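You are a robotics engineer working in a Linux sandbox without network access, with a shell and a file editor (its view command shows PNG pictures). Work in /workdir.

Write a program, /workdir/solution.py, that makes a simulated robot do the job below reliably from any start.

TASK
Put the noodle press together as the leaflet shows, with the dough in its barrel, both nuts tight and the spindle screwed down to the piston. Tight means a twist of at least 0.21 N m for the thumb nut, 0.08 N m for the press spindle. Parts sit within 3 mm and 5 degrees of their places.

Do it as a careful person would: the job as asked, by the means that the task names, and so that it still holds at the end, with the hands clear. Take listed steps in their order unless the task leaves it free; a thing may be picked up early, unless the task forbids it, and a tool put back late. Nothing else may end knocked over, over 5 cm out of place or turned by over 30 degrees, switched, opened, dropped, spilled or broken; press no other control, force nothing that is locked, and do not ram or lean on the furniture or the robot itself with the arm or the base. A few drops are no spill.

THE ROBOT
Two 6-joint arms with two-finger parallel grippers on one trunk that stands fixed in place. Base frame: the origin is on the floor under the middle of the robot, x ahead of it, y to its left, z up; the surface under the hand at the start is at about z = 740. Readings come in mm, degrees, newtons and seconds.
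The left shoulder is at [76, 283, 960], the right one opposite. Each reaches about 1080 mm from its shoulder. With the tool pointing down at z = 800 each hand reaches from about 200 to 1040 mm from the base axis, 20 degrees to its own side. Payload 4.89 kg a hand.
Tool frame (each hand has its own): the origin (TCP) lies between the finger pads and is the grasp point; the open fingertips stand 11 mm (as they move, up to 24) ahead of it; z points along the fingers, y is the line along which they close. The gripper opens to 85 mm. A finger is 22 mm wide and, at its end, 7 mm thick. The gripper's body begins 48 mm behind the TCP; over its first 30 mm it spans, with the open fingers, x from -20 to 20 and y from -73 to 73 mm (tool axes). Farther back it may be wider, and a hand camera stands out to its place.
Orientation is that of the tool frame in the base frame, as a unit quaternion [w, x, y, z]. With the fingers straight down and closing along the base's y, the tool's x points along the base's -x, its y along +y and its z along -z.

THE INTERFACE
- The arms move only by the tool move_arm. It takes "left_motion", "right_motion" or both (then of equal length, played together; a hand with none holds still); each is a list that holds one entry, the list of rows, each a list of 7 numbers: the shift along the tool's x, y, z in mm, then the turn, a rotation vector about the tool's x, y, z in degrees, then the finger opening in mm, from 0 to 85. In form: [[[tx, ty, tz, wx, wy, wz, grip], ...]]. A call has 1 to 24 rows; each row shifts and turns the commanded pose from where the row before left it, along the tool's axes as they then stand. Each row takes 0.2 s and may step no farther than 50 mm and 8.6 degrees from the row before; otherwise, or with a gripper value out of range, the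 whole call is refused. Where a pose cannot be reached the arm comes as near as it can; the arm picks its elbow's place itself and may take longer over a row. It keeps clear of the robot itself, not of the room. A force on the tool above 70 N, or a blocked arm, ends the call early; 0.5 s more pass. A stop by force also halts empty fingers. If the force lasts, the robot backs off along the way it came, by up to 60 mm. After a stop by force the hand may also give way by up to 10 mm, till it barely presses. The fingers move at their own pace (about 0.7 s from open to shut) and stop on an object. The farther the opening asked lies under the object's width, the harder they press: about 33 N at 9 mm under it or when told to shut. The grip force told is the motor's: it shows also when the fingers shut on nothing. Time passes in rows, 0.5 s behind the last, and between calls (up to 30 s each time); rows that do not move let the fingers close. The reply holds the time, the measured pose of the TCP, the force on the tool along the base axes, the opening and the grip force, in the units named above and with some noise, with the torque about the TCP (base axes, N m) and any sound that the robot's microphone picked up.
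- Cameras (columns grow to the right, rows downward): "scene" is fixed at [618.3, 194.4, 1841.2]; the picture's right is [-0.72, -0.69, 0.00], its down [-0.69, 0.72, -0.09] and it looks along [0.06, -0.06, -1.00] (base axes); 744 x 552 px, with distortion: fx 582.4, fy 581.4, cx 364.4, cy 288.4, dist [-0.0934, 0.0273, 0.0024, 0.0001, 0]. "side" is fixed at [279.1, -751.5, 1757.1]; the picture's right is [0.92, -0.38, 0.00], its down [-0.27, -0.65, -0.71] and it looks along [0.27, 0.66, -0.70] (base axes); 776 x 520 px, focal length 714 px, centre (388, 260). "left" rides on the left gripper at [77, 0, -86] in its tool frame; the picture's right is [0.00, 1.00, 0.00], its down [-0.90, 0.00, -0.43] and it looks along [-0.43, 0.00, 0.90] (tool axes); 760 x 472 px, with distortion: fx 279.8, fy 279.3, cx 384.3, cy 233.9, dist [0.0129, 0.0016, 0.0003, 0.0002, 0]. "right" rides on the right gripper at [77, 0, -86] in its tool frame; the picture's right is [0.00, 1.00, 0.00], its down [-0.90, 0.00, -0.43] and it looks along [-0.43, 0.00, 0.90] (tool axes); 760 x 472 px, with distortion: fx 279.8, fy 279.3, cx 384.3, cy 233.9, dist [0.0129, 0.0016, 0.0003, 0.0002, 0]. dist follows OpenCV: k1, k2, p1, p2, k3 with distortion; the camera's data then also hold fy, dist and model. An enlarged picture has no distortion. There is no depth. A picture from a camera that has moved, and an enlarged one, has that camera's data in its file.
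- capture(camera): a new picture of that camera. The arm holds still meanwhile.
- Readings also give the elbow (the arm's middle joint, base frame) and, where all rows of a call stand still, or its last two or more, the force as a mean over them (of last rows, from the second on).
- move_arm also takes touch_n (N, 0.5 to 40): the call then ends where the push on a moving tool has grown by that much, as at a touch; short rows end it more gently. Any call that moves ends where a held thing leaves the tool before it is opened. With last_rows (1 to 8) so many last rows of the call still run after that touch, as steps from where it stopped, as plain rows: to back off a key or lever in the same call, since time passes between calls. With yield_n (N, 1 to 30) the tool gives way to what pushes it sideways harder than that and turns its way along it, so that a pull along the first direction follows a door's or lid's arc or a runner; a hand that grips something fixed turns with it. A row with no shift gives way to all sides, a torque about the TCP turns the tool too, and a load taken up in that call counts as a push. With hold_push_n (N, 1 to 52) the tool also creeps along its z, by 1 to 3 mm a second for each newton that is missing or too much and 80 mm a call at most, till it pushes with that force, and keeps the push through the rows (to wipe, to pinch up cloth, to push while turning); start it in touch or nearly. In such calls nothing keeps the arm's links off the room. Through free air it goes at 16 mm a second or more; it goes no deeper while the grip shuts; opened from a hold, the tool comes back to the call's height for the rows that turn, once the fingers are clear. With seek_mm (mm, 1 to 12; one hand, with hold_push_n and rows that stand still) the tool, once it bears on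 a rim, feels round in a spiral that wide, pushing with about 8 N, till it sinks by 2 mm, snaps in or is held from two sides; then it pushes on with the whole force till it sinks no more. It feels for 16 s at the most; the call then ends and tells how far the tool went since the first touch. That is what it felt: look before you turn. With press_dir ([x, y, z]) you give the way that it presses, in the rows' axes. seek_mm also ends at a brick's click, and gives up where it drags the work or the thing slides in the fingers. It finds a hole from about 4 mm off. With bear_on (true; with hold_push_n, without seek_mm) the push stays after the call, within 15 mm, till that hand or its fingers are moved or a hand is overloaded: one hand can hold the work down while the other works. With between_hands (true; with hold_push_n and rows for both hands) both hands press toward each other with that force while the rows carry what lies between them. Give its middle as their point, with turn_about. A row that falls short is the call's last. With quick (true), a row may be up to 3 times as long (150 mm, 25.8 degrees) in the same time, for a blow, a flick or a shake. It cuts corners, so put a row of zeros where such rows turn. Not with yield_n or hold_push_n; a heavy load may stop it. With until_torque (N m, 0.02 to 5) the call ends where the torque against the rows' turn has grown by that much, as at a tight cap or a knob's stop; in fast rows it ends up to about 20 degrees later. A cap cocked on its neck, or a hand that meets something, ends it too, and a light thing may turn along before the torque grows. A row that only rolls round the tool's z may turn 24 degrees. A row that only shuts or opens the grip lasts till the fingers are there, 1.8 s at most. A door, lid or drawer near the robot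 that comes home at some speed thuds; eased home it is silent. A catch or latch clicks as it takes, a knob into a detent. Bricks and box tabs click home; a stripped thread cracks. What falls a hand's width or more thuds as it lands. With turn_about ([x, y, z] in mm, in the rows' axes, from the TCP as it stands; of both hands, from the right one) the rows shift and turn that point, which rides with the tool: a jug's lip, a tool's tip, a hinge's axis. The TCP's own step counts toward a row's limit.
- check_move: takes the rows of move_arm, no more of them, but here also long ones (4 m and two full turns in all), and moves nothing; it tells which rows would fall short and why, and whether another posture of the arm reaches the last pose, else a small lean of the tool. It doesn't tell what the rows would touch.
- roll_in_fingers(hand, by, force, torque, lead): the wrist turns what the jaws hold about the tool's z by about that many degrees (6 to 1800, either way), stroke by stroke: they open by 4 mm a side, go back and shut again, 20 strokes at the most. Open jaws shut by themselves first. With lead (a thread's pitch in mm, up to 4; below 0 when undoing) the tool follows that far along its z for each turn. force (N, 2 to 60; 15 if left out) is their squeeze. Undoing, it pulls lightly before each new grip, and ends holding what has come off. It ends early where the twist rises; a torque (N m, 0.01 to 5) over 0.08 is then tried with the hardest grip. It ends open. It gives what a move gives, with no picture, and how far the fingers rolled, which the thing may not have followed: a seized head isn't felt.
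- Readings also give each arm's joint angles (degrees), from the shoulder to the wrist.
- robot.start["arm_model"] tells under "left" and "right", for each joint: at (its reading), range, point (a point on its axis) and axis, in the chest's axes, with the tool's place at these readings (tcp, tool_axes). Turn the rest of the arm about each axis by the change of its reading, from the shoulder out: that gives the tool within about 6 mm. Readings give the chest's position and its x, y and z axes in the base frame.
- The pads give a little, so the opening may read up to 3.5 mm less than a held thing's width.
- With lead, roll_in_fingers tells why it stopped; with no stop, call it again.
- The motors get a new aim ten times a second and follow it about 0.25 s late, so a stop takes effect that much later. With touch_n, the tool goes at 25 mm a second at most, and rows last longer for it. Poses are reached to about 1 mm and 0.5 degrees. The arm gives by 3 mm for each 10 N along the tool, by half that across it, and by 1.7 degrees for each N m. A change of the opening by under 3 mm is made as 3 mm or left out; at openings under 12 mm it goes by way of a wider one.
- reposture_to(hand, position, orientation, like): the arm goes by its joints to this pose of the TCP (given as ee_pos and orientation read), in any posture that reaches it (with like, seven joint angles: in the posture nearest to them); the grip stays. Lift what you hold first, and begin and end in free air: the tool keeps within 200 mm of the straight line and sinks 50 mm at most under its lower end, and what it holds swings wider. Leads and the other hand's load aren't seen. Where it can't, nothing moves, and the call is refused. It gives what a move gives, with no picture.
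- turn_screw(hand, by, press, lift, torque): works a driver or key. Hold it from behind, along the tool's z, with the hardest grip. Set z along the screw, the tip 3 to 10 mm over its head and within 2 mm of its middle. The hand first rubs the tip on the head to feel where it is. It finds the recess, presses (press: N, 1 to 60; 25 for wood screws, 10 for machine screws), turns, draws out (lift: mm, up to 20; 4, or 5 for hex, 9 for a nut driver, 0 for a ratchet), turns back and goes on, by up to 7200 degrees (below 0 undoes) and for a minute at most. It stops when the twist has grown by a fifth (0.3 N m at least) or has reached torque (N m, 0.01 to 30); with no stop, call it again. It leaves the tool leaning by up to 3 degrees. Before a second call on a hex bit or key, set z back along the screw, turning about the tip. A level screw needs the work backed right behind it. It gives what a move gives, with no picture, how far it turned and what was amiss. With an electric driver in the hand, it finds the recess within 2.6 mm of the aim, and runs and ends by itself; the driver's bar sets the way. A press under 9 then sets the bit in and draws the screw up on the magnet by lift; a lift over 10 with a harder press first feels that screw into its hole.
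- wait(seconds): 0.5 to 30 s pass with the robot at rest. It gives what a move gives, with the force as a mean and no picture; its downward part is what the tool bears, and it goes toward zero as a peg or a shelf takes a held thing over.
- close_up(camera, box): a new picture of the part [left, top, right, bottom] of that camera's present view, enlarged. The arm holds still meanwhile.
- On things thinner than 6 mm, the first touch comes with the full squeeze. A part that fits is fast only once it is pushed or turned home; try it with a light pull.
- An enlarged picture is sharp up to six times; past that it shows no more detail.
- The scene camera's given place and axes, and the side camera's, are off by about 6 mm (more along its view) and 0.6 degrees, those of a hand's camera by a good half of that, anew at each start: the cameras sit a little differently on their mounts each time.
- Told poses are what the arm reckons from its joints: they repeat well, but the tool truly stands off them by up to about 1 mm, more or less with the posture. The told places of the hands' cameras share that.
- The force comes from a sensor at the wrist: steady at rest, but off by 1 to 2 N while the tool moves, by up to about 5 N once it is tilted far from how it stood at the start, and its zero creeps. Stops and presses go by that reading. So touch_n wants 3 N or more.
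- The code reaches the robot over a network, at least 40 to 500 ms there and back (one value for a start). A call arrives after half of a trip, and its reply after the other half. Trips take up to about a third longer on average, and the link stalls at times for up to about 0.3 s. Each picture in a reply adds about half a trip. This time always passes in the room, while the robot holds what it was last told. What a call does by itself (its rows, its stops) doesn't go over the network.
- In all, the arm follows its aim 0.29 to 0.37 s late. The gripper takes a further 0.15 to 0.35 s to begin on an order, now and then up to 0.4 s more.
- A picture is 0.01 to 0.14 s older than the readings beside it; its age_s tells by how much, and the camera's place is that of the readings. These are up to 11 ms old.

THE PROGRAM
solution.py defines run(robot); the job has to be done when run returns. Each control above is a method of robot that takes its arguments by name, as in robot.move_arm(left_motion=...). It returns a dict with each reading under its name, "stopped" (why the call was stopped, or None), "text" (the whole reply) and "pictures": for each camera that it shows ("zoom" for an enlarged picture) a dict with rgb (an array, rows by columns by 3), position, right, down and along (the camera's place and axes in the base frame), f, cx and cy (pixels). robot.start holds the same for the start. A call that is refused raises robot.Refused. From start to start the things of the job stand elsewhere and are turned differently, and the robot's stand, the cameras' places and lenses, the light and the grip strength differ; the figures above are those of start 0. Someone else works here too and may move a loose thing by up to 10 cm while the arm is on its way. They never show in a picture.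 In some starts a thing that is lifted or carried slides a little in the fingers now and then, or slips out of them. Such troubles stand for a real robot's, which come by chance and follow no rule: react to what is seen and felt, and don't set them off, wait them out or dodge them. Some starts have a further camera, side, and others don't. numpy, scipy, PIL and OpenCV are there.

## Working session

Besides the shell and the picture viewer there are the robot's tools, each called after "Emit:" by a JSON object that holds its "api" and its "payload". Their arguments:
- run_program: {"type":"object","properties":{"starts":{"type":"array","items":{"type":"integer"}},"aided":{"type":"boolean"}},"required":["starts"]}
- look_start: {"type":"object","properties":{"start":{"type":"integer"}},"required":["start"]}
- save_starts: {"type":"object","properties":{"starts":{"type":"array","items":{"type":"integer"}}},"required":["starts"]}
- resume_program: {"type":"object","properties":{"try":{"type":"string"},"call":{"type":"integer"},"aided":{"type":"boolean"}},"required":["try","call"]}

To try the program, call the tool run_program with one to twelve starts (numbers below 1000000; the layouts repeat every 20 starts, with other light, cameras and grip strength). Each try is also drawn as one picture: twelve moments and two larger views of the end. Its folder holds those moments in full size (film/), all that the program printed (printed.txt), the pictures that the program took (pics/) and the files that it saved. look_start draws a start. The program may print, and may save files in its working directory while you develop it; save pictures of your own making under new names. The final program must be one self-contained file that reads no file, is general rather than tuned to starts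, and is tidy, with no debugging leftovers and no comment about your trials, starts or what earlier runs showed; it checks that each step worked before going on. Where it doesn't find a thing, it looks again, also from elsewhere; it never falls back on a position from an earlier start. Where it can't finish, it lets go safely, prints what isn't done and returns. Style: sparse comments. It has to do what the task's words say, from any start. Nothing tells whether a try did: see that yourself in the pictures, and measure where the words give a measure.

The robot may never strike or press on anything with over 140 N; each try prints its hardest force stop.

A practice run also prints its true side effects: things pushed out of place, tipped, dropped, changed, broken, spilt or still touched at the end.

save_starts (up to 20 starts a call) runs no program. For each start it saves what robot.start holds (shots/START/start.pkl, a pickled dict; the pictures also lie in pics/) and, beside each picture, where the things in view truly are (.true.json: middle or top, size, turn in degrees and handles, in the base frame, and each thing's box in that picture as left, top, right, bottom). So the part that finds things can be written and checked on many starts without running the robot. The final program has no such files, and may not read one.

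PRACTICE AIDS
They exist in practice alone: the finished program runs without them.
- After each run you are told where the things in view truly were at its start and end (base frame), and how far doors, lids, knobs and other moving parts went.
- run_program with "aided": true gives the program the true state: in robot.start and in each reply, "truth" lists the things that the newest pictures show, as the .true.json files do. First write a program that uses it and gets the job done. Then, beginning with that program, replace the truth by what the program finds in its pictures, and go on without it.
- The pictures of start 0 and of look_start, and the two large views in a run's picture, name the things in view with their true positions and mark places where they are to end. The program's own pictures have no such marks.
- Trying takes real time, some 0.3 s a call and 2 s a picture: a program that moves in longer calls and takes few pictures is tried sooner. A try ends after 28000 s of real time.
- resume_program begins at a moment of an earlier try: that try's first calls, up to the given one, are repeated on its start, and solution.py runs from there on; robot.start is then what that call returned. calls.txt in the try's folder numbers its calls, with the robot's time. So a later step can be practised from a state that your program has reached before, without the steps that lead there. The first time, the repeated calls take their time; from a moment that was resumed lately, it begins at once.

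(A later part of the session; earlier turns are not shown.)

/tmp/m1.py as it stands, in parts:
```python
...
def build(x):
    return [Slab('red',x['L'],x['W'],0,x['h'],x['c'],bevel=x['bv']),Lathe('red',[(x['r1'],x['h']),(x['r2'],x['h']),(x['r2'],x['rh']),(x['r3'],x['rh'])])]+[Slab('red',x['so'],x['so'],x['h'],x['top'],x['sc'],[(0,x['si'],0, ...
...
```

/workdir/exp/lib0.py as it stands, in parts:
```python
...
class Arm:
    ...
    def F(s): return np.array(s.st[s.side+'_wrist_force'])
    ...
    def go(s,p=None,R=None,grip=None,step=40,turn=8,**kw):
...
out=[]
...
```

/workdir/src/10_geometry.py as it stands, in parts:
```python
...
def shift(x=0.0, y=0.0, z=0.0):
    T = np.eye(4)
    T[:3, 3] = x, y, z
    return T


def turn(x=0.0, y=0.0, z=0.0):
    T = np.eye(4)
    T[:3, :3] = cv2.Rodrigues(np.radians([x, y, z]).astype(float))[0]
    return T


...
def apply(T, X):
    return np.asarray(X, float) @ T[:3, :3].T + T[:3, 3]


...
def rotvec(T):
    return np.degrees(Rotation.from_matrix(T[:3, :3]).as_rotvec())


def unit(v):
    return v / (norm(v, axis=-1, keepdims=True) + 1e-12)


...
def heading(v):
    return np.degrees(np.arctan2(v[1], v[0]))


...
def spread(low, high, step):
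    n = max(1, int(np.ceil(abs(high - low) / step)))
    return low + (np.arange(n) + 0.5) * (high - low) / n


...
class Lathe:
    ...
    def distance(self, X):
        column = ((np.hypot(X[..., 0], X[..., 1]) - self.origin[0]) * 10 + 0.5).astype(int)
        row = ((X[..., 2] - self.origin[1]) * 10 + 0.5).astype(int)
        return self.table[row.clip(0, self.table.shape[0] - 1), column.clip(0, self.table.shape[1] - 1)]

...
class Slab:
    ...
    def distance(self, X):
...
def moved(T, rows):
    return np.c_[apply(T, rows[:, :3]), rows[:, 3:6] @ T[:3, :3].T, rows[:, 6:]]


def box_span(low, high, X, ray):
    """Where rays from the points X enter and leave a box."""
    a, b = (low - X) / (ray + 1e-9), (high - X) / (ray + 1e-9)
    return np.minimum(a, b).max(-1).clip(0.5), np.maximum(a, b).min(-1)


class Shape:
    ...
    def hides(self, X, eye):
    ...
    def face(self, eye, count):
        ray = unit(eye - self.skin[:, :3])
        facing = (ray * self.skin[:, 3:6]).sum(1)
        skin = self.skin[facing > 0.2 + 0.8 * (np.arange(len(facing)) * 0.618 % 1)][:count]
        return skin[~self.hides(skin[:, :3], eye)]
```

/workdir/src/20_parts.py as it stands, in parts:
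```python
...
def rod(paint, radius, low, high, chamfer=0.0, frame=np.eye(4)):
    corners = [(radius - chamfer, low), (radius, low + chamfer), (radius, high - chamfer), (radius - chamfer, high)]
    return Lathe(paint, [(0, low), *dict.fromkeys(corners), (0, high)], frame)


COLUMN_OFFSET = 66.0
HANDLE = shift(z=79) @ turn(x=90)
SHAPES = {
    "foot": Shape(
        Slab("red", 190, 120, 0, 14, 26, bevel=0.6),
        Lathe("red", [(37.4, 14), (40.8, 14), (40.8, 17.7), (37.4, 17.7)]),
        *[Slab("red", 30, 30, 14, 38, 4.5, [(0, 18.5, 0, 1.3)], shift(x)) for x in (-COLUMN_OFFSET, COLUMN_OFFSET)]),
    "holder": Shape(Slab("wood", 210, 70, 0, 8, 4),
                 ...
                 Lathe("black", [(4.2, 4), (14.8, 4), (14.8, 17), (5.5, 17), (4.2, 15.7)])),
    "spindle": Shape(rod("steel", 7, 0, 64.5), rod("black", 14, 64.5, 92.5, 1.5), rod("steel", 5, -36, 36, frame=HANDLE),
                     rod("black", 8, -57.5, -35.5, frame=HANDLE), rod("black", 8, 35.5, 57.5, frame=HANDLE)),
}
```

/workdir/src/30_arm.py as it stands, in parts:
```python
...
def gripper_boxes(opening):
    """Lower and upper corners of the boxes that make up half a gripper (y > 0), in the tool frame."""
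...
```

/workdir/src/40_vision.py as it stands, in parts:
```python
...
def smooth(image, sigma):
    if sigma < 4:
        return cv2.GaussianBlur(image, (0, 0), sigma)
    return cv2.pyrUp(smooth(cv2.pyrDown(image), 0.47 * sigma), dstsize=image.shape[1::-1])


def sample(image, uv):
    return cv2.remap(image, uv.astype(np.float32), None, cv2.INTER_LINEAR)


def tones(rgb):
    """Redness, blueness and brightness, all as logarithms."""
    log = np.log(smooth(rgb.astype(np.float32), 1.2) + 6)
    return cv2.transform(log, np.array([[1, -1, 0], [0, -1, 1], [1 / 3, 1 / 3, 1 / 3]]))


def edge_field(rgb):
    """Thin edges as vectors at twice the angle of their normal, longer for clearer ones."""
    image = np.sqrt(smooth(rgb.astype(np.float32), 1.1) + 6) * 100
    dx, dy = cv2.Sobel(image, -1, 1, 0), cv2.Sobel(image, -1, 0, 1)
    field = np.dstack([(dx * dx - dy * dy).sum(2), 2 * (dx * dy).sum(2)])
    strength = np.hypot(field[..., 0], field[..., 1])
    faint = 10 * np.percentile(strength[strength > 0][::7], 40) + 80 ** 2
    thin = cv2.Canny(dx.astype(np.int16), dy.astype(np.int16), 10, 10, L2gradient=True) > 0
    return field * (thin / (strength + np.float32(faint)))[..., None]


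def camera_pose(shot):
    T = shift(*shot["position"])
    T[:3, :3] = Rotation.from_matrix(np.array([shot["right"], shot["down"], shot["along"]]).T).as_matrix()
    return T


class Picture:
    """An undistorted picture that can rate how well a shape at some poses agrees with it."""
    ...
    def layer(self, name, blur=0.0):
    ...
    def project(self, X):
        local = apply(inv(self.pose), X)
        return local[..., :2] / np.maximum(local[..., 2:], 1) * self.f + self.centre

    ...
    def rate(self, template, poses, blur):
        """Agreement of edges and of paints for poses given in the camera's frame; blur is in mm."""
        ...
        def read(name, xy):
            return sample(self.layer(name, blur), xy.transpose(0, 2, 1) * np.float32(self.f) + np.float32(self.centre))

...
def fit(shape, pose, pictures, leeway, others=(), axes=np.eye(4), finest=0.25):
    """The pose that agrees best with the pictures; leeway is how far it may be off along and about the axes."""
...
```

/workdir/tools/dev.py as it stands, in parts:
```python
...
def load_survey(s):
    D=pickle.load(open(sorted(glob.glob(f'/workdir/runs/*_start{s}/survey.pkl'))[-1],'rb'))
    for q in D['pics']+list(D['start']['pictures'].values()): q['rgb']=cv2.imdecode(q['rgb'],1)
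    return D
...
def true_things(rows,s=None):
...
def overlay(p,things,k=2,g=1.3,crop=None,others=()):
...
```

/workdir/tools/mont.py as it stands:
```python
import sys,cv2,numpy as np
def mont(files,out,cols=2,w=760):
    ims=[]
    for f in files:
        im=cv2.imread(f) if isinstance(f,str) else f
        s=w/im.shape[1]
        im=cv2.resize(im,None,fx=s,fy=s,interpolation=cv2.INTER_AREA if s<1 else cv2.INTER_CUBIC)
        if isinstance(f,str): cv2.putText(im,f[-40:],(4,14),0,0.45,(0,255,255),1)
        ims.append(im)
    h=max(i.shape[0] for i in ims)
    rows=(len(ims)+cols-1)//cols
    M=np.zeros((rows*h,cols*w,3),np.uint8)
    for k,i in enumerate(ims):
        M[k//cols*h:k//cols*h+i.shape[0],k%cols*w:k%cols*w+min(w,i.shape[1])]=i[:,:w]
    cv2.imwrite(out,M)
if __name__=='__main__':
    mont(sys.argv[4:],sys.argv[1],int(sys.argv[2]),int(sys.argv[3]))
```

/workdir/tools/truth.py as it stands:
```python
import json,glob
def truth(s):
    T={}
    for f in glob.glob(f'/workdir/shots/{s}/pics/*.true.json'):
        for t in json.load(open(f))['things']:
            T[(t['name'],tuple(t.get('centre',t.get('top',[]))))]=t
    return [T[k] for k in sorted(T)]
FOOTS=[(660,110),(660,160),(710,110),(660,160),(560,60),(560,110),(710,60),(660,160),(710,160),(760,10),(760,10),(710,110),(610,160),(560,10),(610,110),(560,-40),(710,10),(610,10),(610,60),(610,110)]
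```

View /workdir/view/a.png

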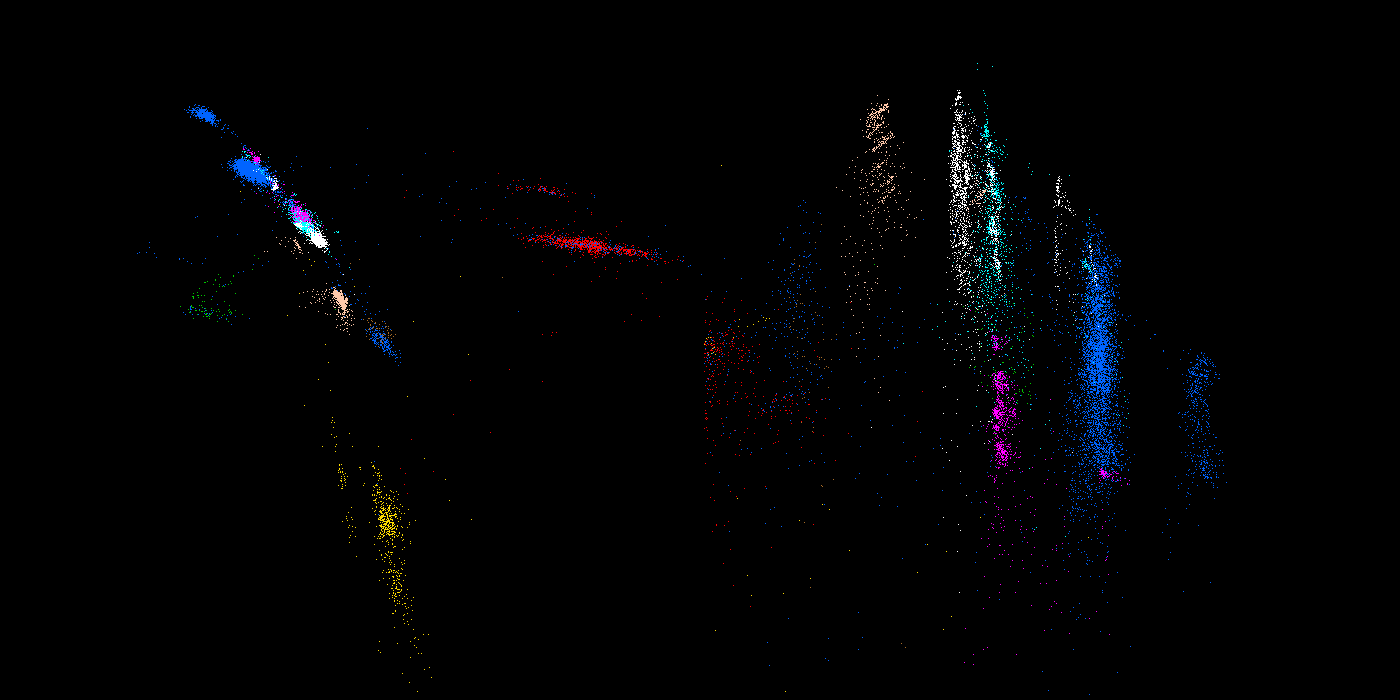

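```bash
cd /workdir && python3 - <<'EOF'
s=open('src/40_vision.py').read()
s=s.replace('''def edge_field(rgb):''','''def commonest(samples):
    tone = np.median(samples, axis=0)
    for reach in (0.2, 0.1, 0.06):
        miss = norm(samples[:, :2] - tone[:2], axis=1)
        tone = np.median(samples[miss <= max(reach, miss.min())], axis=0)
    return tone


# Redness and blueness against the table with their tolerances, and whether the paint is bright or dark.
PAINT_TONES = {"table": (0, 0, 0.09, 0.09, 0), "red": (1.0, -0.23, 0.45, 0.25, 0), "brass": (0.45, -1.15, 0.3, 0.5, 0),
               "wood": (0.39, -0.49, 0.1, 0.12, 0), "green": (-0.12, -0.41, 0.15, 0.17, 0),
               "dough": (0.27, -0.39, 0.1, 0.1, 1), "light": (0.19, -0.2, 0.11, 0.11, 1),
               "black": (0.16, -0.15, 0.1, 0.1, -1), "steel": (0.17, -0.17, 0.12, 0.12, 1)}


def likeness(tone, paint):
    red, blue, red_range, blue_range, bright = PAINT_TONES[paint]
    miss = ((tone[..., 0] - red) / red_range) ** 2 + ((tone[..., 1] - blue) / blue_range) ** 2
    return np.clip(1 + 2.2 * bright * (tone[..., 2] - 0.15), 0, 1) / (1 + miss ** 3)


def edge_field(rgb):''')
s+='''

def clash(shape, pose, others, depth):
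    centre = apply(pose, shape.middle)
    for other in others:
        if norm(apply(other.pose, other.shape.middle) - centre) < shape.radius + other.shape.radius:
            T = inv(other.pose) @ pose
            if min(other.shape.distance(apply(T, shape.points[::3])).min(),
                   shape.distance(apply(inv(T), other.shape.points[::3])).min()) < -depth:
                return True
    return False


def resting(shape, attitude, spot):
    """The shape in that attitude with its middle over the spot and its lowest point at the spot's height."""
    T = at(attitude, 0) @ shift(*-shape.middle)
    return shift(*spot) @ shift(z=-apply(T, shape.points)[:, 2].min()) @ T


def sightings(kind, attitudes, picture, spots, others, count):
    """The best fits of a kind of thing that rests near one of the spots, on the table or on the others."""
    shape, eye = SHAPES[kind], picture.pose[:3, 3]
    step = round(max(4, shape.radius / 11))
    spots = np.unique(np.c_[np.round(spots[:, :2] / step) * step, spots[:, 2]], axis=0)
    scale = picture.f / np.median(norm(spots - eye, axis=1))
    evidence = sum(picture.layer(s.paint, 12 * scale) for s in shape.solids[:2])
    guesses, ratings = [], []
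    for attitude in attitudes:
        height = apply(resting(shape, attitude, np.zeros(3)), shape.middle)
        near = spots[sample(evidence, picture.project(spots + height).reshape(1, -1, 2)[:, :32000])[0].nonzero()[0]]
        near = near[sample(evidence, picture.project(near + height)[None])[0] > 0.06] if len(near) else near
        cells = np.unique((near[:, :2] * 6 * scale / picture.f).round(), axis=0, return_inverse=True)[1]
        period = SPIN.get(kind, 0) if abs(attitude[2, 2]) > 0.999 else 360
        for cell, yaw in itertools.product(set(cells), spread(0, period, np.degrees(1.6 * step / shape.radius))):
            poses = np.tile(resting(shape, turn(z=yaw) @ attitude, np.zeros(3)), ((cells == cell).sum(), 1, 1))
            poses[:, :3, 3] += near[cells == cell]
            template = picture.template(shape, poses.mean(0), 1.5 * step)
            guesses.append(poses)
            ratings.append(picture.rate(template, inv(picture.pose) @ poses, 0.5 * step).clip(0).prod(0))
    if not guesses:
        return []
    guesses, ratings, fits = np.concatenate(guesses), np.concatenate(ratings), []
    middles = guesses[:, :3, :3] @ shape.middle + guesses[:, :3, 3]
    while len(fits) < count and ratings.max() > 0.03:
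        k = ratings.argmax()
        ratings[(norm(middles - middles[k], axis=1) < 20) & (guesses[:, :3, 2] @ guesses[k, :3, 2] > 0.8)] = 0
        leeway = [step / 2, step / 2, 0, 0, 0, 5]
        pose, rise = fit(shape, guesses[k], [picture], leeway, finest=1.0).pose, 0
        while rise < 220 and clash(shape, pose, others, 2.0):
            pose, rise = shift(*2 * unit(eye - middles[k])) @ pose, rise + 2
        found = fit(shape, pose, [picture], np.multiply(leeway, 0.5), others, finest=0.6)
        fits.append(found._replace(score=found.score * (1 if rise < 22 else 0.85)))
    return sorted(fits, key=lambda found: -found.score)
'''
open('src/40_vision.py','w').write(s)
s=open('src/20_parts.py').read()
s+='''
# The turn about its axis after which a thing looks the same again; the others are round.
SPIN = {"foot": 180, "holder": 360, "rest": 180, "column": 90, "plate": 180, "bar": 180, "spindle": 180}
REVERSIBLE = {"tube", "dough", "plate"}

# The ways in which a thing can rest, the usual one first.
UPRIGHT, LYING, UPTURNED = np.eye(4), turn(y=90), turn(x=180)
ATTITUDES = {kind: [UPRIGHT] for kind in SHAPES} | {
    "dish": [UPRIGHT, UPTURNED], "column": [UPRIGHT, LYING], "die": [UPRIGHT, LYING, UPTURNED],
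    "barrel": [UPRIGHT, turn(y=87.5), UPTURNED], "dough": [UPRIGHT, LYING], "tube": [UPRIGHT, LYING],
    "piston": [UPRIGHT, LYING, turn(y=115), UPTURNED], "nut": [UPRIGHT, LYING, UPTURNED],
    "bar": [UPRIGHT, turn(x=90), turn(y=172)], "spindle": [turn(y=91), turn(y=50), UPTURNED]}
'''
open('src/20_parts.py','w').write(s)
EOF
cat > /tmp/b.py <<'EOF'
import sys,time; sys.path.insert(0,'/workdir/tools')
from dev import *
def overhead(D):
    wide=[p for p in D['pics'] if p['tag']=='scene'][0]; tiles=[p for p in D['pics'] if p['tag']=='tile']
    eye=np.array(wide['position']); sc=1.3; pose=at(np.array([[0,-1,0,0],[-1,0,0,0],[0,0,-1,0],[0,0,0,1.]]),eye); f=sc*(eye[2]-740)
    size=(int(1600*sc),int(1050*sc)); centre=sc*np.array([850-eye[1],1280-eye[0]])
    K=lambda f,cx,cy: np.array([[f,0,cx],[0,f,cy],[0,0,1]])
    def warp(p,fl=cv2.INTER_LINEAR):
        H=K(f,*centre)@(inv(pose)@camera_pose(p))[:3,:3]@np.linalg.inv(K(p['f'],p['cx'],p['cy']))
        return cv2.warpPerspective(cv2.cvtColor(p['rgb'],cv2.COLOR_RGB2RGBA),H,size)
    M=warp(wide)[...,:3].copy()
    for p in tiles:
        w=warp(p); m=w[...,3]==255
        if m.any(): M[m]=np.clip(w[m][:,:3]*np.median((M[m][::50]+1.)/(w[m][::50,:3]+1.),axis=0),0,255)
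    P=Picture(M,pose,f,centre,0); X=np.array(list(itertools.product(range(500,850,10),range(-300,400,10),[740])))
    P.tones-=commonest(sample(P.tones,P.project(X)[None])[0]); return P
if __name__=='__main__':
  ims=[]
  for s in map(int,sys.argv[1:]):
    D=load_survey(s); t0=time.time(); P=overhead(D); th=true_things(D['truth'],s)
    G=np.stack(np.broadcast_arrays(np.arange(232,1280,4.)[:,None],np.arange(-748,850,4.)[None],740.),-1)
    non=(sample(P.layer('table',2),P.project(G))<.5).astype(np.uint8)
    room=cv2.morphologyEx(non,cv2.MORPH_OPEN,cv2.getStructuringElement(cv2.MORPH_ELLIPSE,(39,39)))
    spots=G[room==0]; found=[]; out=[]
    for k in ['foot','holder','rest','saucer','plate','bar','dish','die','dough','spindle','barrel','tube','tube','piston','nut','nut']:
        t1=time.time(); F=sightings(k,ATTITUDES[k][:2 if k in('bar','spindle') else 1],P,spots,found,4)
        f=F[0]; found.append(types.SimpleNamespace(shape=SHAPES[k],pose=f.pose)); c=apply(f.pose,SHAPES[k].middle)
        e=min([c-apply(t.pose,t.shape.middle) for t in th if t.kind==k]+[np.ones(3)*999],key=norm)
        if k=='foot': off=e
        nx=[g.score for g in F if norm(apply(g.pose,SHAPES[k].middle)-c)>25]+[0]
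        out.append(f'{k} {f.score:.2f}/{nx[0]:.2f}'+(f' E{norm(e-off):.0f}' if 999>norm(e-off)>8 else ''))
    print(s,round(time.time()-t0,1),', '.join(out))
    fx,fy=FOOTS[s%20]; a,b=P.project(np.array([[fx+260,fy+540,740],[fx-260,fy-540,740]])).astype(int)*2
    ims.append(overlay(P,[(t.shape,t.pose) for t in found])[max(a[1],0):b[1],max(a[0],0):b[0]])
  mont(ims[-2:],'/workdir/view/a.png',1,1500)
EOF
python3 /tmp/b.py 20 21 22 23 24 25 27 28 26 29
```

```text
20 25.9 foot 0.81/0.00, holder 0.65/0.00, rest 0.56/0.33, saucer 0.59/0.00, plate 0.89/0.38, bar 0.81/0.52, dish 0.75/0.00, die 0.83/0.18, dough 0.78/0.36, spindle 0.47/0.37, barrel 0.80/0.51, tube 0.82/0.49, tube 0.82/0.49, piston 0.76/0.45, nut 0.70/0.65, nut 0.70/0.65
21 18.9 foot 0.79/0.00, holder 0.70/0.39, rest 0.51/0.38, saucer 0.63/0.00, plate 0.80/0.44, bar 0.80/0.46, dish 0.79/0.00, die 0.80/0.19, dough 0.79/0.23, spindle 0.50/0.35, barrel 0.83/0.47, tube 0.87/0.48, tube 0.87/0.48, piston 0.80/0.42, nut 0.74/0.74, nut 0.74/0.74
22 24.9 foot 0.77/0.00, holder 0.65/0.00, rest 0.52/0.34, saucer 0.64/0.00, plate 0.81/0.32, bar 0.81/0.48, dish 0.79/0.00, die 0.80/0.18, dough 0.82/0.19, spindle 0.48/0.32, barrel 0.76/0.54, tube 0.83/0.82, tube 0.83/0.82, piston 0.79/0.38, nut 0.70/0.69, nut 0.70/0.69
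23 22.3 foot 0.73/0.00, holder 0.57/0.00, rest 0.27/0.27, saucer 0.55/0.00, plate 0.71/0.36 E16, bar 0.65/0.47 E17, dish 0.74/0.00, die 0.16/0.14 E672, dough 0.76/0.22, spindle 0.47/0.27, barrel 0.79/0.53, tube 0.87/0.85, tube 0.87/0.85, piston 0.76/0.47, nut 0.73/0.70, nut 0.73/0.70
24 22.2 foot 0.78/0.00, holder 0.58/0.00, rest 0.35/0.29 E214, saucer 0.60/0.00, plate 0.77/0.38 E16, bar 0.74/0.45 E16, dish 0.76/0.00, die 0.80/0.18, dough 0.75/0.13, spindle 0.47/0.33, barrel 0.80/0.50, tube 0.86/0.84, tube 0.86/0.84, piston 0.79/0.44, nut 0.72/0.71, nut 0.72/0.71
25 26.7 foot 0.76/0.00, holder 0.68/0.00, rest 0.31/0.29 E161, saucer 0.55/0.00, plate 0.65/0.36 E18, bar 0.68/0.47 E18, dish 0.72/0.34, die 0.78/0.19, dough 0.80/0.46, spindle 0.53/0.35, barrel 0.79/0.48, tube 0.41/0.39 E359, tube 0.41/0.39 E359, piston 0.79/0.41, nut 0.63/0.42, nut 0.63/0.42
27 23.4 foot 0.79/0.00, holder 0.73/0.00, rest 0.28/0.27, saucer 0.53/0.00, plate 0.80/0.30 E16, bar 0.77/0.54 E10, dish 0.76/0.00, die 0.78/0.18, dough 0.80/0.37, spindle 0.51/0.33, barrel 0.75/0.51, tube 0.83/0.82, tube 0.83/0.82, piston 0.79/0.42, nut 0.74/0.65, nut 0.74/0.65
28 25.7 foot 0.76/0.00, holder 0.64/0.00, rest 0.49/0.30, saucer 0.59/0.00, plate 0.83/0.36, bar 0.81/0.48, dish 0.72/0.00, die 0.79/0.17, dough 0.82/0.18, spindle 0.49/0.38, barrel 0.78/0.45, tube 0.83/0.81, tube 0.83/0.81, piston 0.78/0.40, nut 0.73/0.73, nut 0.73/0.73
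26 25.7 foot 0.79/0.00, holder 0.64/0.00, rest 0.32/0.31, saucer 0.65/0.00, plate 0.81/0.35 E17, bar 0.67/0.48 E17, dish 0.81/0.00, die 0.79/0.16, dough 0.84/0.12, spindle 0.47/0.31, barrel 0.80/0.51, tube 0.86/0.84, tube 0.86/0.84, piston 0.76/0.42, nut 0.75/0.69, nut 0.75/0.69
29 26.1 foot 0.80/0.00, holder 0.59/0.00, rest 0.55/0.36, saucer 0.62/0.00, plate 0.82/0.50, bar 0.81/0.46, dish 0.78/0.00, die 0.83/0.15, dough 0.86/0.15 E9, spindle 0.41/0.37 E10, barrel 0.78/0.49, tube 0.83/0.82 E9, tube 0.83/0.82 E9, piston 0.80/0.41, nut 0.75/0.71 E10, nut 0.75/0.71 E10
```

View /workdir/view/a.png

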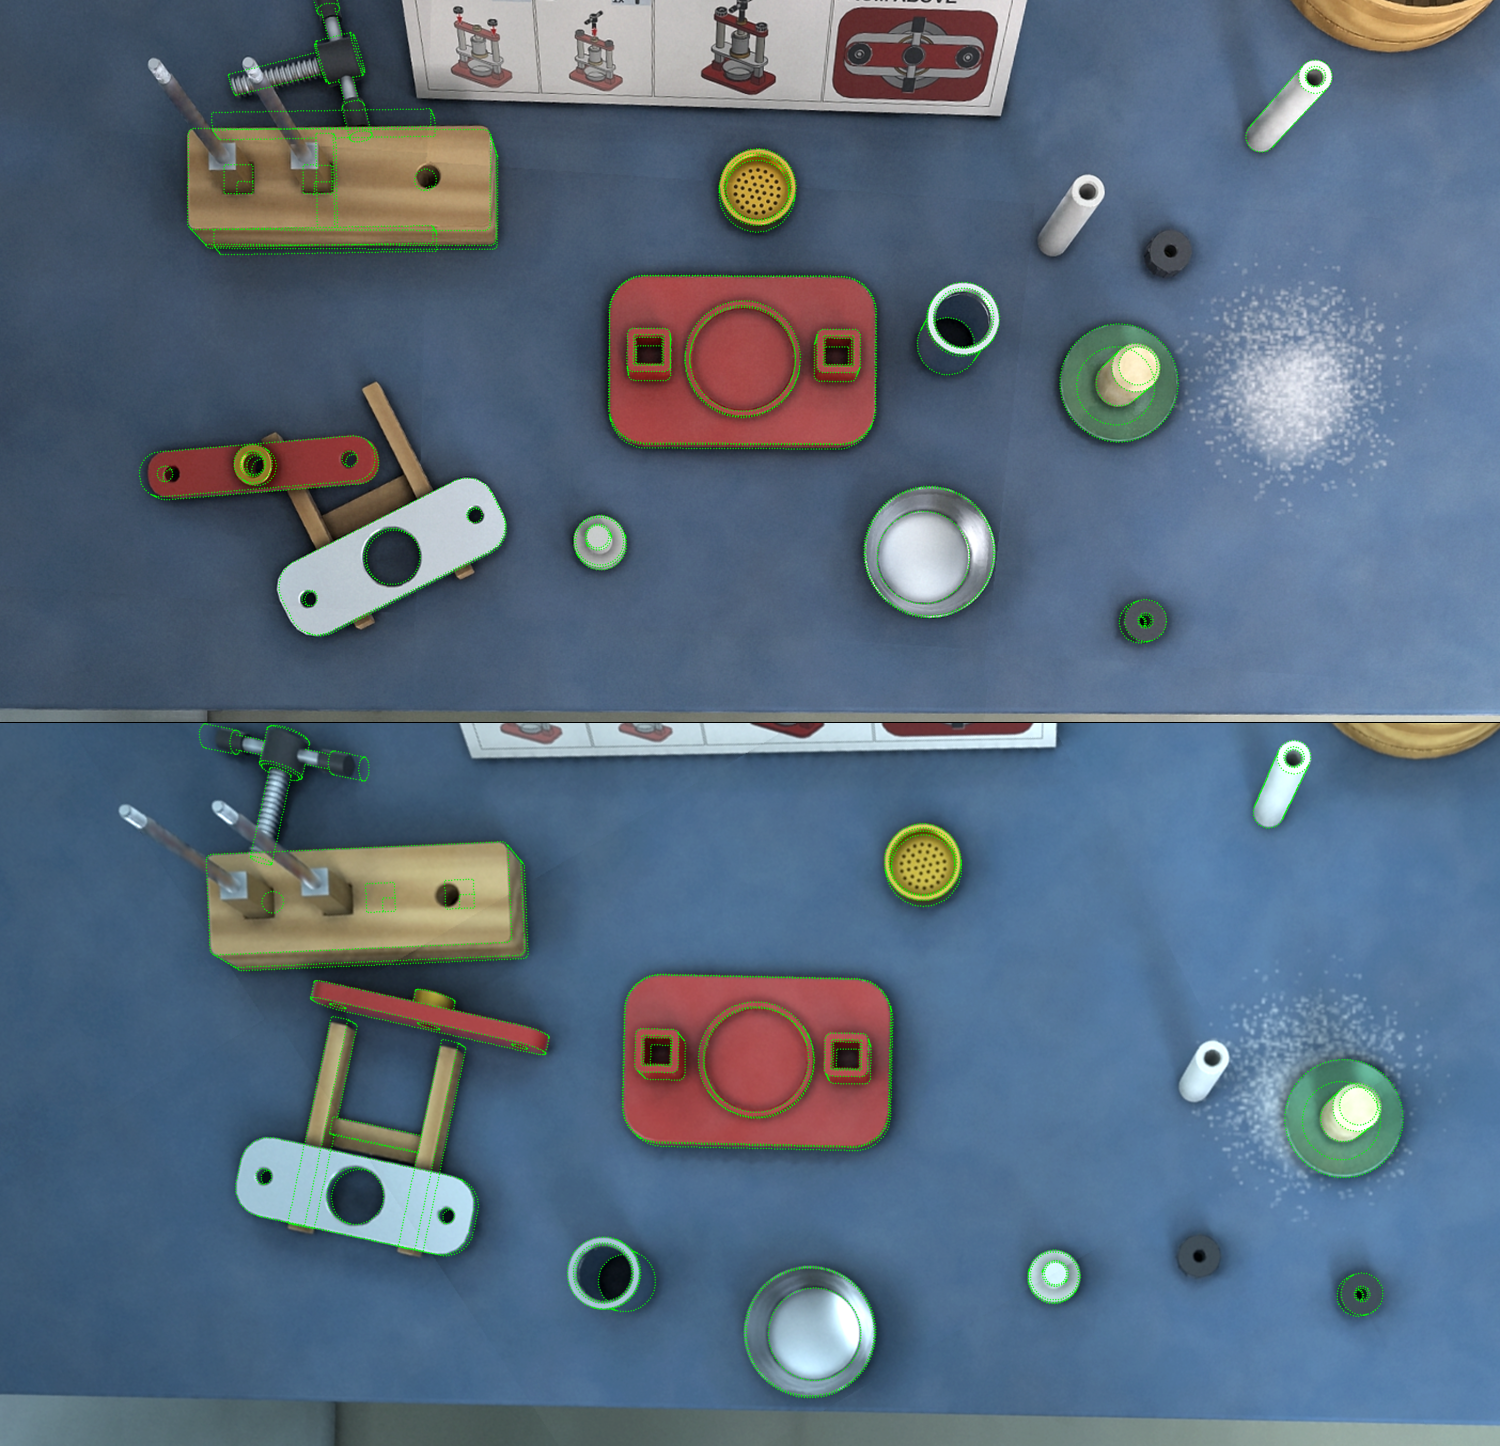

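```bash
cd /workdir
python3 - <<'EOF'
s=open('src/20_parts.py').read()
s=s.replace('rod("steel", 5, -36, 36, frame=HANDLE)','rod("steel", 5, -33, 33, frame=HANDLE)').replace('rod("black", 8, -57.5, -35.5, frame=HANDLE), rod("black", 8, 35.5, 57.5, frame=HANDLE)','rod("black", 7.5, -53, -31, frame=HANDLE), rod("black", 7.5, 31, 53, frame=HANDLE)')
s+='''
# A way to hold a part: the frame between the pads, the width there, how far the fingertips reach past it,
# the turns about the part's axis and the tilts about the closing line that are possible, and a cost.
Hold = namedtuple("Hold", "frame width depth turns tilts cost")
ROUND, SQUARE, ENDS = range(0, 360, 15), range(0, 360, 90), (0, 180)
STEEP, ANY = (0, 15, 30), (0, 15, 30, 45, 60, 75, 90, 120, 135, 150, 180)
HOLDS = {
    "dish": [Hold(shift(0, 42, 22) @ turn(x=-22), 5, 10, ROUND, (0, 15), 0)],
    "column": [Hold(shift(z=165), 10, 15, ROUND, STEEP, 0), Hold(shift(z=56), 18, 3, SQUARE, (45, 60, 75, 90, 120), 2),
               Hold(shift(z=88), 10, 2, ROUND, (45, 60, 75, 90, 120), 4)],
    "plate": [Hold(shift(0, 22.5, 4), 11, 6, ENDS, STEEP, 0), Hold(shift(0, 22.5, 4), 11, 2, ENDS, (0,), 2),
              Hold(shift(z=4), 56, 2, ENDS, STEEP, 4)],
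    "die": [Hold(shift(z=15), 54, 4.5, ROUND, ANY, 0)],
    "barrel": [Hold(shift(z=58), 49, 17, ROUND, (0, 15), 0), Hold(shift(z=32), 44, 10, ROUND, ANY[3:], 2)],
    "dough": [Hold(shift(z=42), 33, 8, ROUND, ANY[:7], 0), Hold(shift(z=28), 33, 8, ROUND, ANY[:7], 1)],
    "piston": [Hold(shift(z=28), 18, 8, ROUND, ANY[:7], 0), Hold(shift(z=9), 37, 6, ROUND, ANY, 2)],
    "tube": [Hold(shift(z=80), 22, 14, ROUND, ANY[:4], 0), Hold(shift(z=55), 22, 6, ROUND, ANY[3:8], 1)],
    "bar": [Hold(shift(z=6), 32, 4, ENDS, ANY[:4], 0),
            *[Hold(shift(x, 0, 6), 32, 4, ENDS, ANY[:4], 3) for x in (-28, 28)],
            *[Hold(shift(x, 8 * y, 6) @ turn(x=-90 * y) @ turn(z=half), 12, 6, ENDS, STEEP, 3)
              for x in (-30, 30) for y in (-1, 1) for half in ENDS]],
    "nut": [Hold(shift(z=10.5), 30, 7.5, ROUND, ANY, 0)],
    "spindle": [Hold(shift(z=47), 14, 9, ENDS, (55, 70, 90, 110, 125), 0),
                Hold(shift(z=81) @ turn(z=90), 28, 4, ENDS, (0,), 0)],
}

# The leaflet's steps: the place along and above the foot, how far the part slides to get there,
# and how far above it the hand lets go.
Step = namedtuple("Step", "kind along height slide short")
STEPS = [Step("dish", 0, 14, 12, 0), *[Step("column", x, 14, 24, 0) for x in (COLUMN_OFFSET, -COLUMN_OFFSET)],
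         Step("plate", 0, 80, 132, 0), Step("die", 0, 80, 8, 0), Step("barrel", 0, 92, 9, 0),
         Step("dough", 0, 92, 62, 34), Step("piston", 0, 142, 12, 0),
         *[Step("tube", x, 88, 124, 0) for x in (-COLUMN_OFFSET, COLUMN_OFFSET)], Step("bar", 0, 182, 30, 0),
         *[Step("nut", x, 194, 18, 7) for x in (COLUMN_OFFSET, -COLUMN_OFFSET)], Step("spindle", 0, 178, 26, 16)]

# Pitch, the stroke of the wrist, the lift that frees the fingers between strokes, and the final twist in N m.
Thread = namedtuple("Thread", "pitch stroke lift twist")
THREADS = {"nut": Thread(1.25, 336, 0, 0.32), "spindle": Thread(4.0, 180, 16, 0.15)}


class Thing:
    def __init__(self, kind, pose=None):
        self.kind, self.shape, self.step = kind, SHAPES[kind], None
        self.place(pose)

    def place(self, pose):
        self.pose = pose
        if pose is not None:
            self.points, self.middle = apply(pose, self.shape.points), apply(pose, self.shape.middle)


def both_ways(kind, pose):
    return [pose, pose @ shift(z=SHAPES[kind].high[2]) @ UPTURNED] if kind in REVERSIBLE else [pose]


def aligned(kind, pose, like):
    """The pose, turned by one of the thing's symmetries to resemble another."""
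    pose = max(both_ways(kind, pose), key=lambda T: T[:3, 2] @ like[:3, 2])
    R = inv(pose) @ like
    angle, period = heading([R[0, 0] + R[1, 1], R[1, 0] - R[0, 1]]), SPIN.get(kind, 1e-6)
    return pose @ turn(z=round(angle / period) * period)
'''
open('src/20_parts.py','w').write(s)

s=open('src/40_vision.py').read()
s=s[:s.index('def camera_pose')]+'''class View:
    """A pinhole camera. One that rides on a hand knows the tool's pose and opening, for the fingers hide things."""

    def __init__(self, pose, lens, size, gripper=None):
        self.pose, self.lens, self.size, self.gripper = pose, lens, np.array(size), gripper

    def project(self, X):
        local = apply(inv(self.pose), X) @ self.lens.T
        return local[..., :2] / np.maximum(local[..., 2:], 1)

    def scale(self, point):
        return self.lens[0, 0] / max(apply(inv(self.pose), point)[2], 30)

    def shows(self, X, others=()):
        uv, eye = self.project(X), self.pose[:3, 3]
        shown = (uv > 2).all(1) & (uv < self.size - 3).all(1)
        if self.gripper:
            tool, opening = self.gripper
            local, ray = apply(inv(tool), X)[:, None], unit((eye - X) @ tool[:3, :3])[:, None]
            for mirror in ([1, 1, 1], [1, -1, 1]):
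                first, last = box_span(*(c[:5] for c in gripper_boxes(opening)), local * mirror, ray * mirror)
                shown &= (last < first).all(1)
        for other in others:
            back = inv(other.pose)
            shown[shown] = ~other.shape.hides(apply(back, X[shown]), apply(back, eye))
        return shown

    def template(self, things, step, others=()):
        """The edges and the skin of these things that should be in sight."""
        eye, edges, skins = self.pose[:3, 3], [], []
        for thing in things:
            near, rest = apply(inv(thing.pose), eye), [t for t in (*things, *others) if t is not thing]
            outline, skin = (moved(thing.pose, rows)
                             for rows in (thing.shape.outline(near, step), thing.shape.face(near, 90)))
            # Steel that mirrors the table has no colour of its own.
            ray = unit(eye - skin[:, :3])
            skyward = 2 * (ray * skin[:, 3:6]).sum(1) * skin[:, 5] > ray[:, 2]
            skin = skin[skyward | (skin[:, 6] != PAINTS.index("steel"))]
            edges.append(outline[self.shows(outline[:, :3], rest)])
            skins.append(skin[self.shows(skin[:, :3], rest)])
        return np.vstack(edges).astype(np.float32), np.vstack(skins).astype(np.float32)


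class Picture(View):
    def __init__(self, rgb, pose, lens, gripper=None):
        super().__init__(pose, lens, rgb.shape[1::-1], gripper)
        self.rgb, self.tones, self.table_tone = rgb, tones(rgb), None
        self.layers, self.explained = {}, {}

    def layer(self, name, blur=0.0):
        """The edge field or the likeness to a paint, blurred by about so many pixels."""
        blur = blur and 2 ** (round(2 * np.log2(max(blur, 1.0))) / 2)
        if (name, blur) not in self.layers:
            if not blur:
                image = edge_field(self.rgb) if name == "edges" else likeness(self.tones - self.table_tone, name)
            else:
                image = smooth(self.layer(name), blur)
                if name == "edges":
                    image /= np.maximum(np.hypot(image[..., :1], image[..., 1:]), 0.4 / blur)
            self.layers[name, blur] = image
        return self.layers[name, blur]

    def discount(self, things):
        """Keeps the paint of known things from counting for another one."""
        self.explained = {}
        for thing in things:
            mask = np.zeros(self.rgb.shape[:2], np.uint8)
            u, v = self.project(thing.points[self.shows(thing.points)]).round().astype(int).T
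            mask[v, u] = 1
            mask = cv2.dilate(mask, np.ones([2 * int(2.5 * self.scale(thing.middle)) + 1] * 2))
            paints = {solid.paint for solid in thing.shape.solids}
            for paint in paints | ({"light", "steel"} if paints & {"light", "steel"} else set()):
                self.explained[paint] = mask | self.explained.get(paint, 0)

    def rate(self, template, poses, blur):
        """How well edges and paints agree when the template is seen at these poses; blur is in mm."""
        edges, skin = template
        if len(edges) < 8:
            return np.zeros((2, len(poses)))
        blur *= self.lens[0, 0] / max(apply(poses[0], edges[:, :3].mean(0))[2], 30)
        poses = (self.lens @ poses[:, :3]).astype(np.float32)

        def seen(rows):
            X = poses[..., :3] @ rows[:, :3].T + poses[..., 3:]
            return (X[:, :2] / np.maximum(X[:, 2:], 1)).transpose(0, 2, 1)

        uv, along = seen(edges), poses[..., :3] @ edges[:, 3:6].T
        tx, ty = along[:, 0] - uv[..., 0] * along[:, 2], along[:, 1] - uv[..., 1] * along[:, 2]
        field, length = sample(self.layer("edges", blur), uv), np.sqrt(tx * tx + ty * ty + 1e-9)
        outline = ((field[..., 0] * (ty * ty - tx * tx) - field[..., 1] * 2 * tx * ty) / length).sum(1) / length.sum(1)
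        colour = outline.copy()
        for index in set(skin[:, 6]):
            paint, uv = PAINTS[int(index)], seen(skin[skin[:, 6] == index])
            fresh = 1 - 0.9 * sample(self.explained[paint], uv) if paint in self.explained else 1
            colour += (sample(self.layer(paint, blur), uv) * fresh).sum(1)
        return np.array([outline, colour / (len(skin) + 1)])


def developed(reply):
    shot, = reply["pictures"].values()
    lens = np.array([[shot["f"], 0, shot["cx"]], [0, shot.get("fy", shot["f"]), shot["cy"]], [0, 0, 1]])
    rgb = np.asarray(shot["rgb"], np.uint8)
    if shot.get("dist") is not None:
        rgb = cv2.undistort(rgb, lens, np.array(shot["dist"], float))
    pose = shift(*shot["position"])
    pose[:3, :3] = Rotation.from_matrix(np.array([shot["right"], shot["down"], shot["along"]]).T).as_matrix()
    return Picture(rgb, pose, lens)


# ---------------------------------------------------------------- fitting shapes to pictures

def nudges(steps):
    T = np.tile(np.eye(4), (len(steps), 1, 1))
    T[:, :3, :3] = Rotation.from_rotvec(steps[:, 3:], degrees=True).as_matrix()
    T[:, :3, 3] = steps[:, :3]
    return T


def climb(stage, size, coarsest, finest, rounds=4, crowd=160):
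    """Maximises by sampling, from coarse to fine. stage(x, blur) gives the function to raise near x."""
    x, scatter = np.zeros(size), np.eye(size)
    weights = np.log(crowd // 10 + 0.5) - np.log(np.arange(crowd // 10) + 1)
    weights /= weights.sum()
    for blur in np.geomspace(coarsest, finest, int(np.log2(coarsest / finest) + 2)):
        worth = stage(x, blur)
        for _ in range(rounds):
            steps = DICE.standard_normal((crowd, size)) @ np.linalg.cholesky(scatter).T
            best = steps[np.argsort(0.003 * ((x + steps) ** 2).sum(1) - worth(x + steps))[:len(weights)]]
            x = x + weights @ best
            scatter = 0.35 * scatter + 0.65 * (best.T * weights) @ best
    return x


Fit = namedtuple("Fit", "score pose worst")


def fit(things, pictures, leeway, others=(), axes=np.eye(4), finest=0.25):
    """Moves the things as one to agree with the pictures, and gives the pose of the first.

    leeway tells how far they may be off along and about the axes.
    """
    pivot, leeway, size = at(axes, things[0].middle), np.array(leeway, float), things[0].shape.radius
    free = np.diag(leeway)[leeway > 0]

    def moves(x):
        return pivot @ nudges(x @ free) @ inv(pivot)

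    def judge(x, blur):
        move = moves(x[None])[0]
        ghosts = [Thing(thing.kind, move @ thing.pose) for thing in things]
        templates = [p.template(ghosts, round(max(size / 25, blur, 1)), others) for p in pictures]
        shares = np.array([len(edges) + 1e-6 for edges, _ in templates])
        return shares / shares.sum(), lambda x: np.array(
            [p.rate(t, inv(p.pose) @ moves(x) @ inv(move), blur) for p, t in zip(pictures, templates)])

    def stage(x, blur):
        shares, rate = judge(x, blur)
        return lambda x: np.einsum("p,k,pkn->n", shares, [1, min(blur / 2, 1)], rate(x))

    coarsest = max(leeway[:3].max() / 2, np.radians(leeway[3:].max()) * size * 0.3, 2 * finest)
    x = climb(stage, len(free), coarsest, finest, rounds=len(free))
    shares, rate = judge(x, 0.6)
    scores = np.sqrt(rate(x[None])[..., 0].clip(0).prod(1))
    return Fit(shares @ scores, moves(x[None])[0] @ things[0].pose, scores[shares > 0.4 * shares.max()].min())


def clash(thing, others, depth):
    return any(min(a.shape.distance(apply(inv(a.pose), b.points[::3])).min()
                   for a, b in ((thing, other), (other, thing))) < -depth
               for other in others if norm(other.middle - thing.middle) < thing.shape.radius + other.shape.radius)


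def resting(kind, attitude, spot):
    """The pose in that attitude with the middle over the spot and the lowest point at its height."""
    T = at(attitude, 0) @ shift(*-SHAPES[kind].middle)
    return shift(*spot) @ shift(z=-apply(T, SHAPES[kind].points)[:, 2].min()) @ T


def guesses(kind, attitude, picture, spots, step):
    """Batches of poses near the spots with a rough rating for each."""
    shape, scale = SHAPES[kind], picture.scale(np.median(spots, axis=0))
    spots = np.unique(np.c_[np.round(spots[:, :2] / step) * step, spots[:, 2]], axis=0)
    uv = picture.project(spots + Thing(kind, resting(kind, attitude, np.zeros(3))).middle)
    u, v = uv.clip(0, picture.size - 1).astype(int).T
    for paint in {solid.paint for solid in shape.solids}:
        fresh = picture.layer(paint) * (1 - picture.explained.get(paint, 0))
        uv[cv2.blur(fresh, [int(2 * min(shape.radius, 28) * scale) + 1] * 2)[v, u] > 0.06, 0] = np.nan
    spots = spots[np.isnan(uv[:, 0])]
    cells = np.unique((spots[:, :2] * 5 * scale / picture.lens[0, 0]).round(), axis=0, return_inverse=True)[1]
    period = SPIN.get(kind, 0) if abs(attitude[2, 2]) > 0.999 else 360
    for cell, yaw in itertools.product(set(cells), spread(0, period, np.degrees(1.6 * step / shape.radius))):
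        near = spots[cells == cell]
        ghost = Thing(kind, resting(kind, turn(z=yaw) @ attitude, near.mean(0)))
        moves = nudges(np.c_[near - near.mean(0), 0 * near])
        template = picture.template([ghost], 1.5 * step)
        yield moves @ ghost.pose, picture.rate(template, inv(picture.pose) @ moves, step / 2).clip(0).prod(0)


def sightings(kind, attitudes, picture, spots, others, count=4):
    """The best fits of a kind of thing that rests near one of the spots, on the table or on the others."""
    shape, step = SHAPES[kind], round(max(4, SHAPES[kind].radius / 11))
    leeway = np.array([step / 2, step / 2, 0, 0, 0, 5])
    picture.discount(others)
    batches = [batch for attitude in attitudes for batch in guesses(kind, attitude, picture, spots, step)]
    fits = []
    if batches:
        poses, ratings = map(np.concatenate, zip(*batches))
        middles, least = poses[:, :3, :3] @ shape.middle + poses[:, :3, 3], max(0.02, 0.4 * ratings.max())
        axis = poses[:, :3, 0 if SPIN.get(kind) == 360 else 2]
        while len(fits) < count and ratings.max() > least:
            k = ratings.argmax()
            ratings[(norm(middles - middles[k], axis=1) < max(15, shape.radius / 3)) & (axis @ axis[k] > 0.8)] = 0
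            ghost, rise = Thing(kind, fit([Thing(kind, poses[k])], [picture], leeway, finest=1.0).pose), 0
            while rise < 220 and clash(ghost, others, 2.0):
                ghost.place(shift(*2 * unit(picture.pose[:3, 3] - ghost.middle)) @ ghost.pose)
                rise += 2
            found = fit([ghost], [picture], leeway / 2, others, finest=0.6)
            fits.append(found._replace(score=found.score * (1 if rise < 22 else 0.85)))
    picture.discount([])
    return sorted(fits, key=lambda found: -found.score)
'''
open('src/40_vision.py','w').write(s)
EOF
cat > /tmp/a.py <<'EOF'
import sys; sys.path.insert(0,'/workdir/tools')
from dev import *
N=shift(77,0,-86)@turn(y=-25.5)@turn(z=90)
for p in pickle.load(open('/workdir/runs/008_start18/pics.pkl','rb'))[::3]+pickle.load(open('/workdir/runs/011_start18/pics.pkl','rb')):
    T=np.eye(4);T[:3,:3]=p['R'];T[:3,3]=p['p']; C=developed({'pictures':{'a':p}}).pose@inv(N)
    print(p['side'],round(heading(T[:3,0])),C[:3,3]-T[:3,3],rotvec(inv(T)@C))
for s in range(20,26):
    st=load_survey(s)['start']
    for sd in('left','right'):
        T=np.eye(4);T[:3,:3]=Rotation.from_quat(np.roll(st[sd+'_orientation'],-1)).as_matrix();T[:3,3]=st[sd+'_ee_pos']
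        C=developed({'pictures':{'a':st['pictures'][sd]}}).pose@inv(N); print(s,sd,C[:3,3]-T[:3,3],rotvec(inv(T)@C))
EOF
python3 /tmp/a.py
```

```text
left 135 [ 0.96 -0.71 -0.09] [-0.07 -0.1  -0.  ]
left 135 [ 0.77 -0.96 -0.08] [ 0.07 -0.06 -0.04]
left 135 [ 0.89 -1.2   0.15] [ 0.15 -0.08  0.06]
right -135 [-1.38  0.42  0.02] [-0.01 -0.02  0.04]
right -135 [-1.37  0.66  0.05] [ 0.02  0.03 -0.1 ]
right -135 [-1.56  0.8  -0.03] [-0.04  0.04 -0.08]
right -135 [-1.4   0.75 -0.08] [0.06 0.12 0.01]
right -135 [-1.26  0.59  0.04] [ 0.07  0.02 -0.02]
left 77 [ 0.77 -0.99  0.03] [ 0.04 -0.02 -0.13]
left 120 [ 0.69 -0.62 -0.17] [-0.09 -0.09 -0.02]
left 168 [ 0.84 -0.44 -0.26] [-0.04 -0.1  -0.11]
left 168 [ 0.47 -0.76 -0.01] [ 0.04  0.02 -0.12]
left 169 [ 0.4  -0.62  0.07] [ 0.07  0.03 -0.01]
left 160 [ 0.96 -0.63 -0.59] [ 0.09  0.12 -0.  ]
left -110 [ 0.65 -0.7  -0.47] [ 0.01  0.01 -0.05]
20 left [-0.45 -0.87 -0.64] [ 0.05  0.15 -0.12]
20 right [0.56 1.47 0.07] [ 0.03  0.1  -0.09]
21 left [-0.78 -0.38 -0.  ] [ 0.1  -0.03  0.  ]
21 right [ 1.6   0.45 -0.2 ] [-0.01  0.    0.05]
22 left [-0.59  0.57 -0.47] [0.02 0.01 0.11]
22 right [ 0.6  -1.33  0.1 ] [ 0.08  0.   -0.03]
23 left [ 0.94 -0.42 -0.17] [ 0.06  0.02 -0.03]
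23 right [-1.05  0.71  0.15] [ 0.06 -0.04 -0.07]
24 left [ 0.61 -0.45 -0.37] [ 0.02  0.01 -0.13]
24 right [-1.08  1.55  0.31] [-0.    0.1  -0.05]
25 left [ 0.02 -0.46 -0.28] [-0.05 -0.01 -0.05]
25 right [0.24 1.21 0.03] [-0.09 -0.02 -0.06]
```

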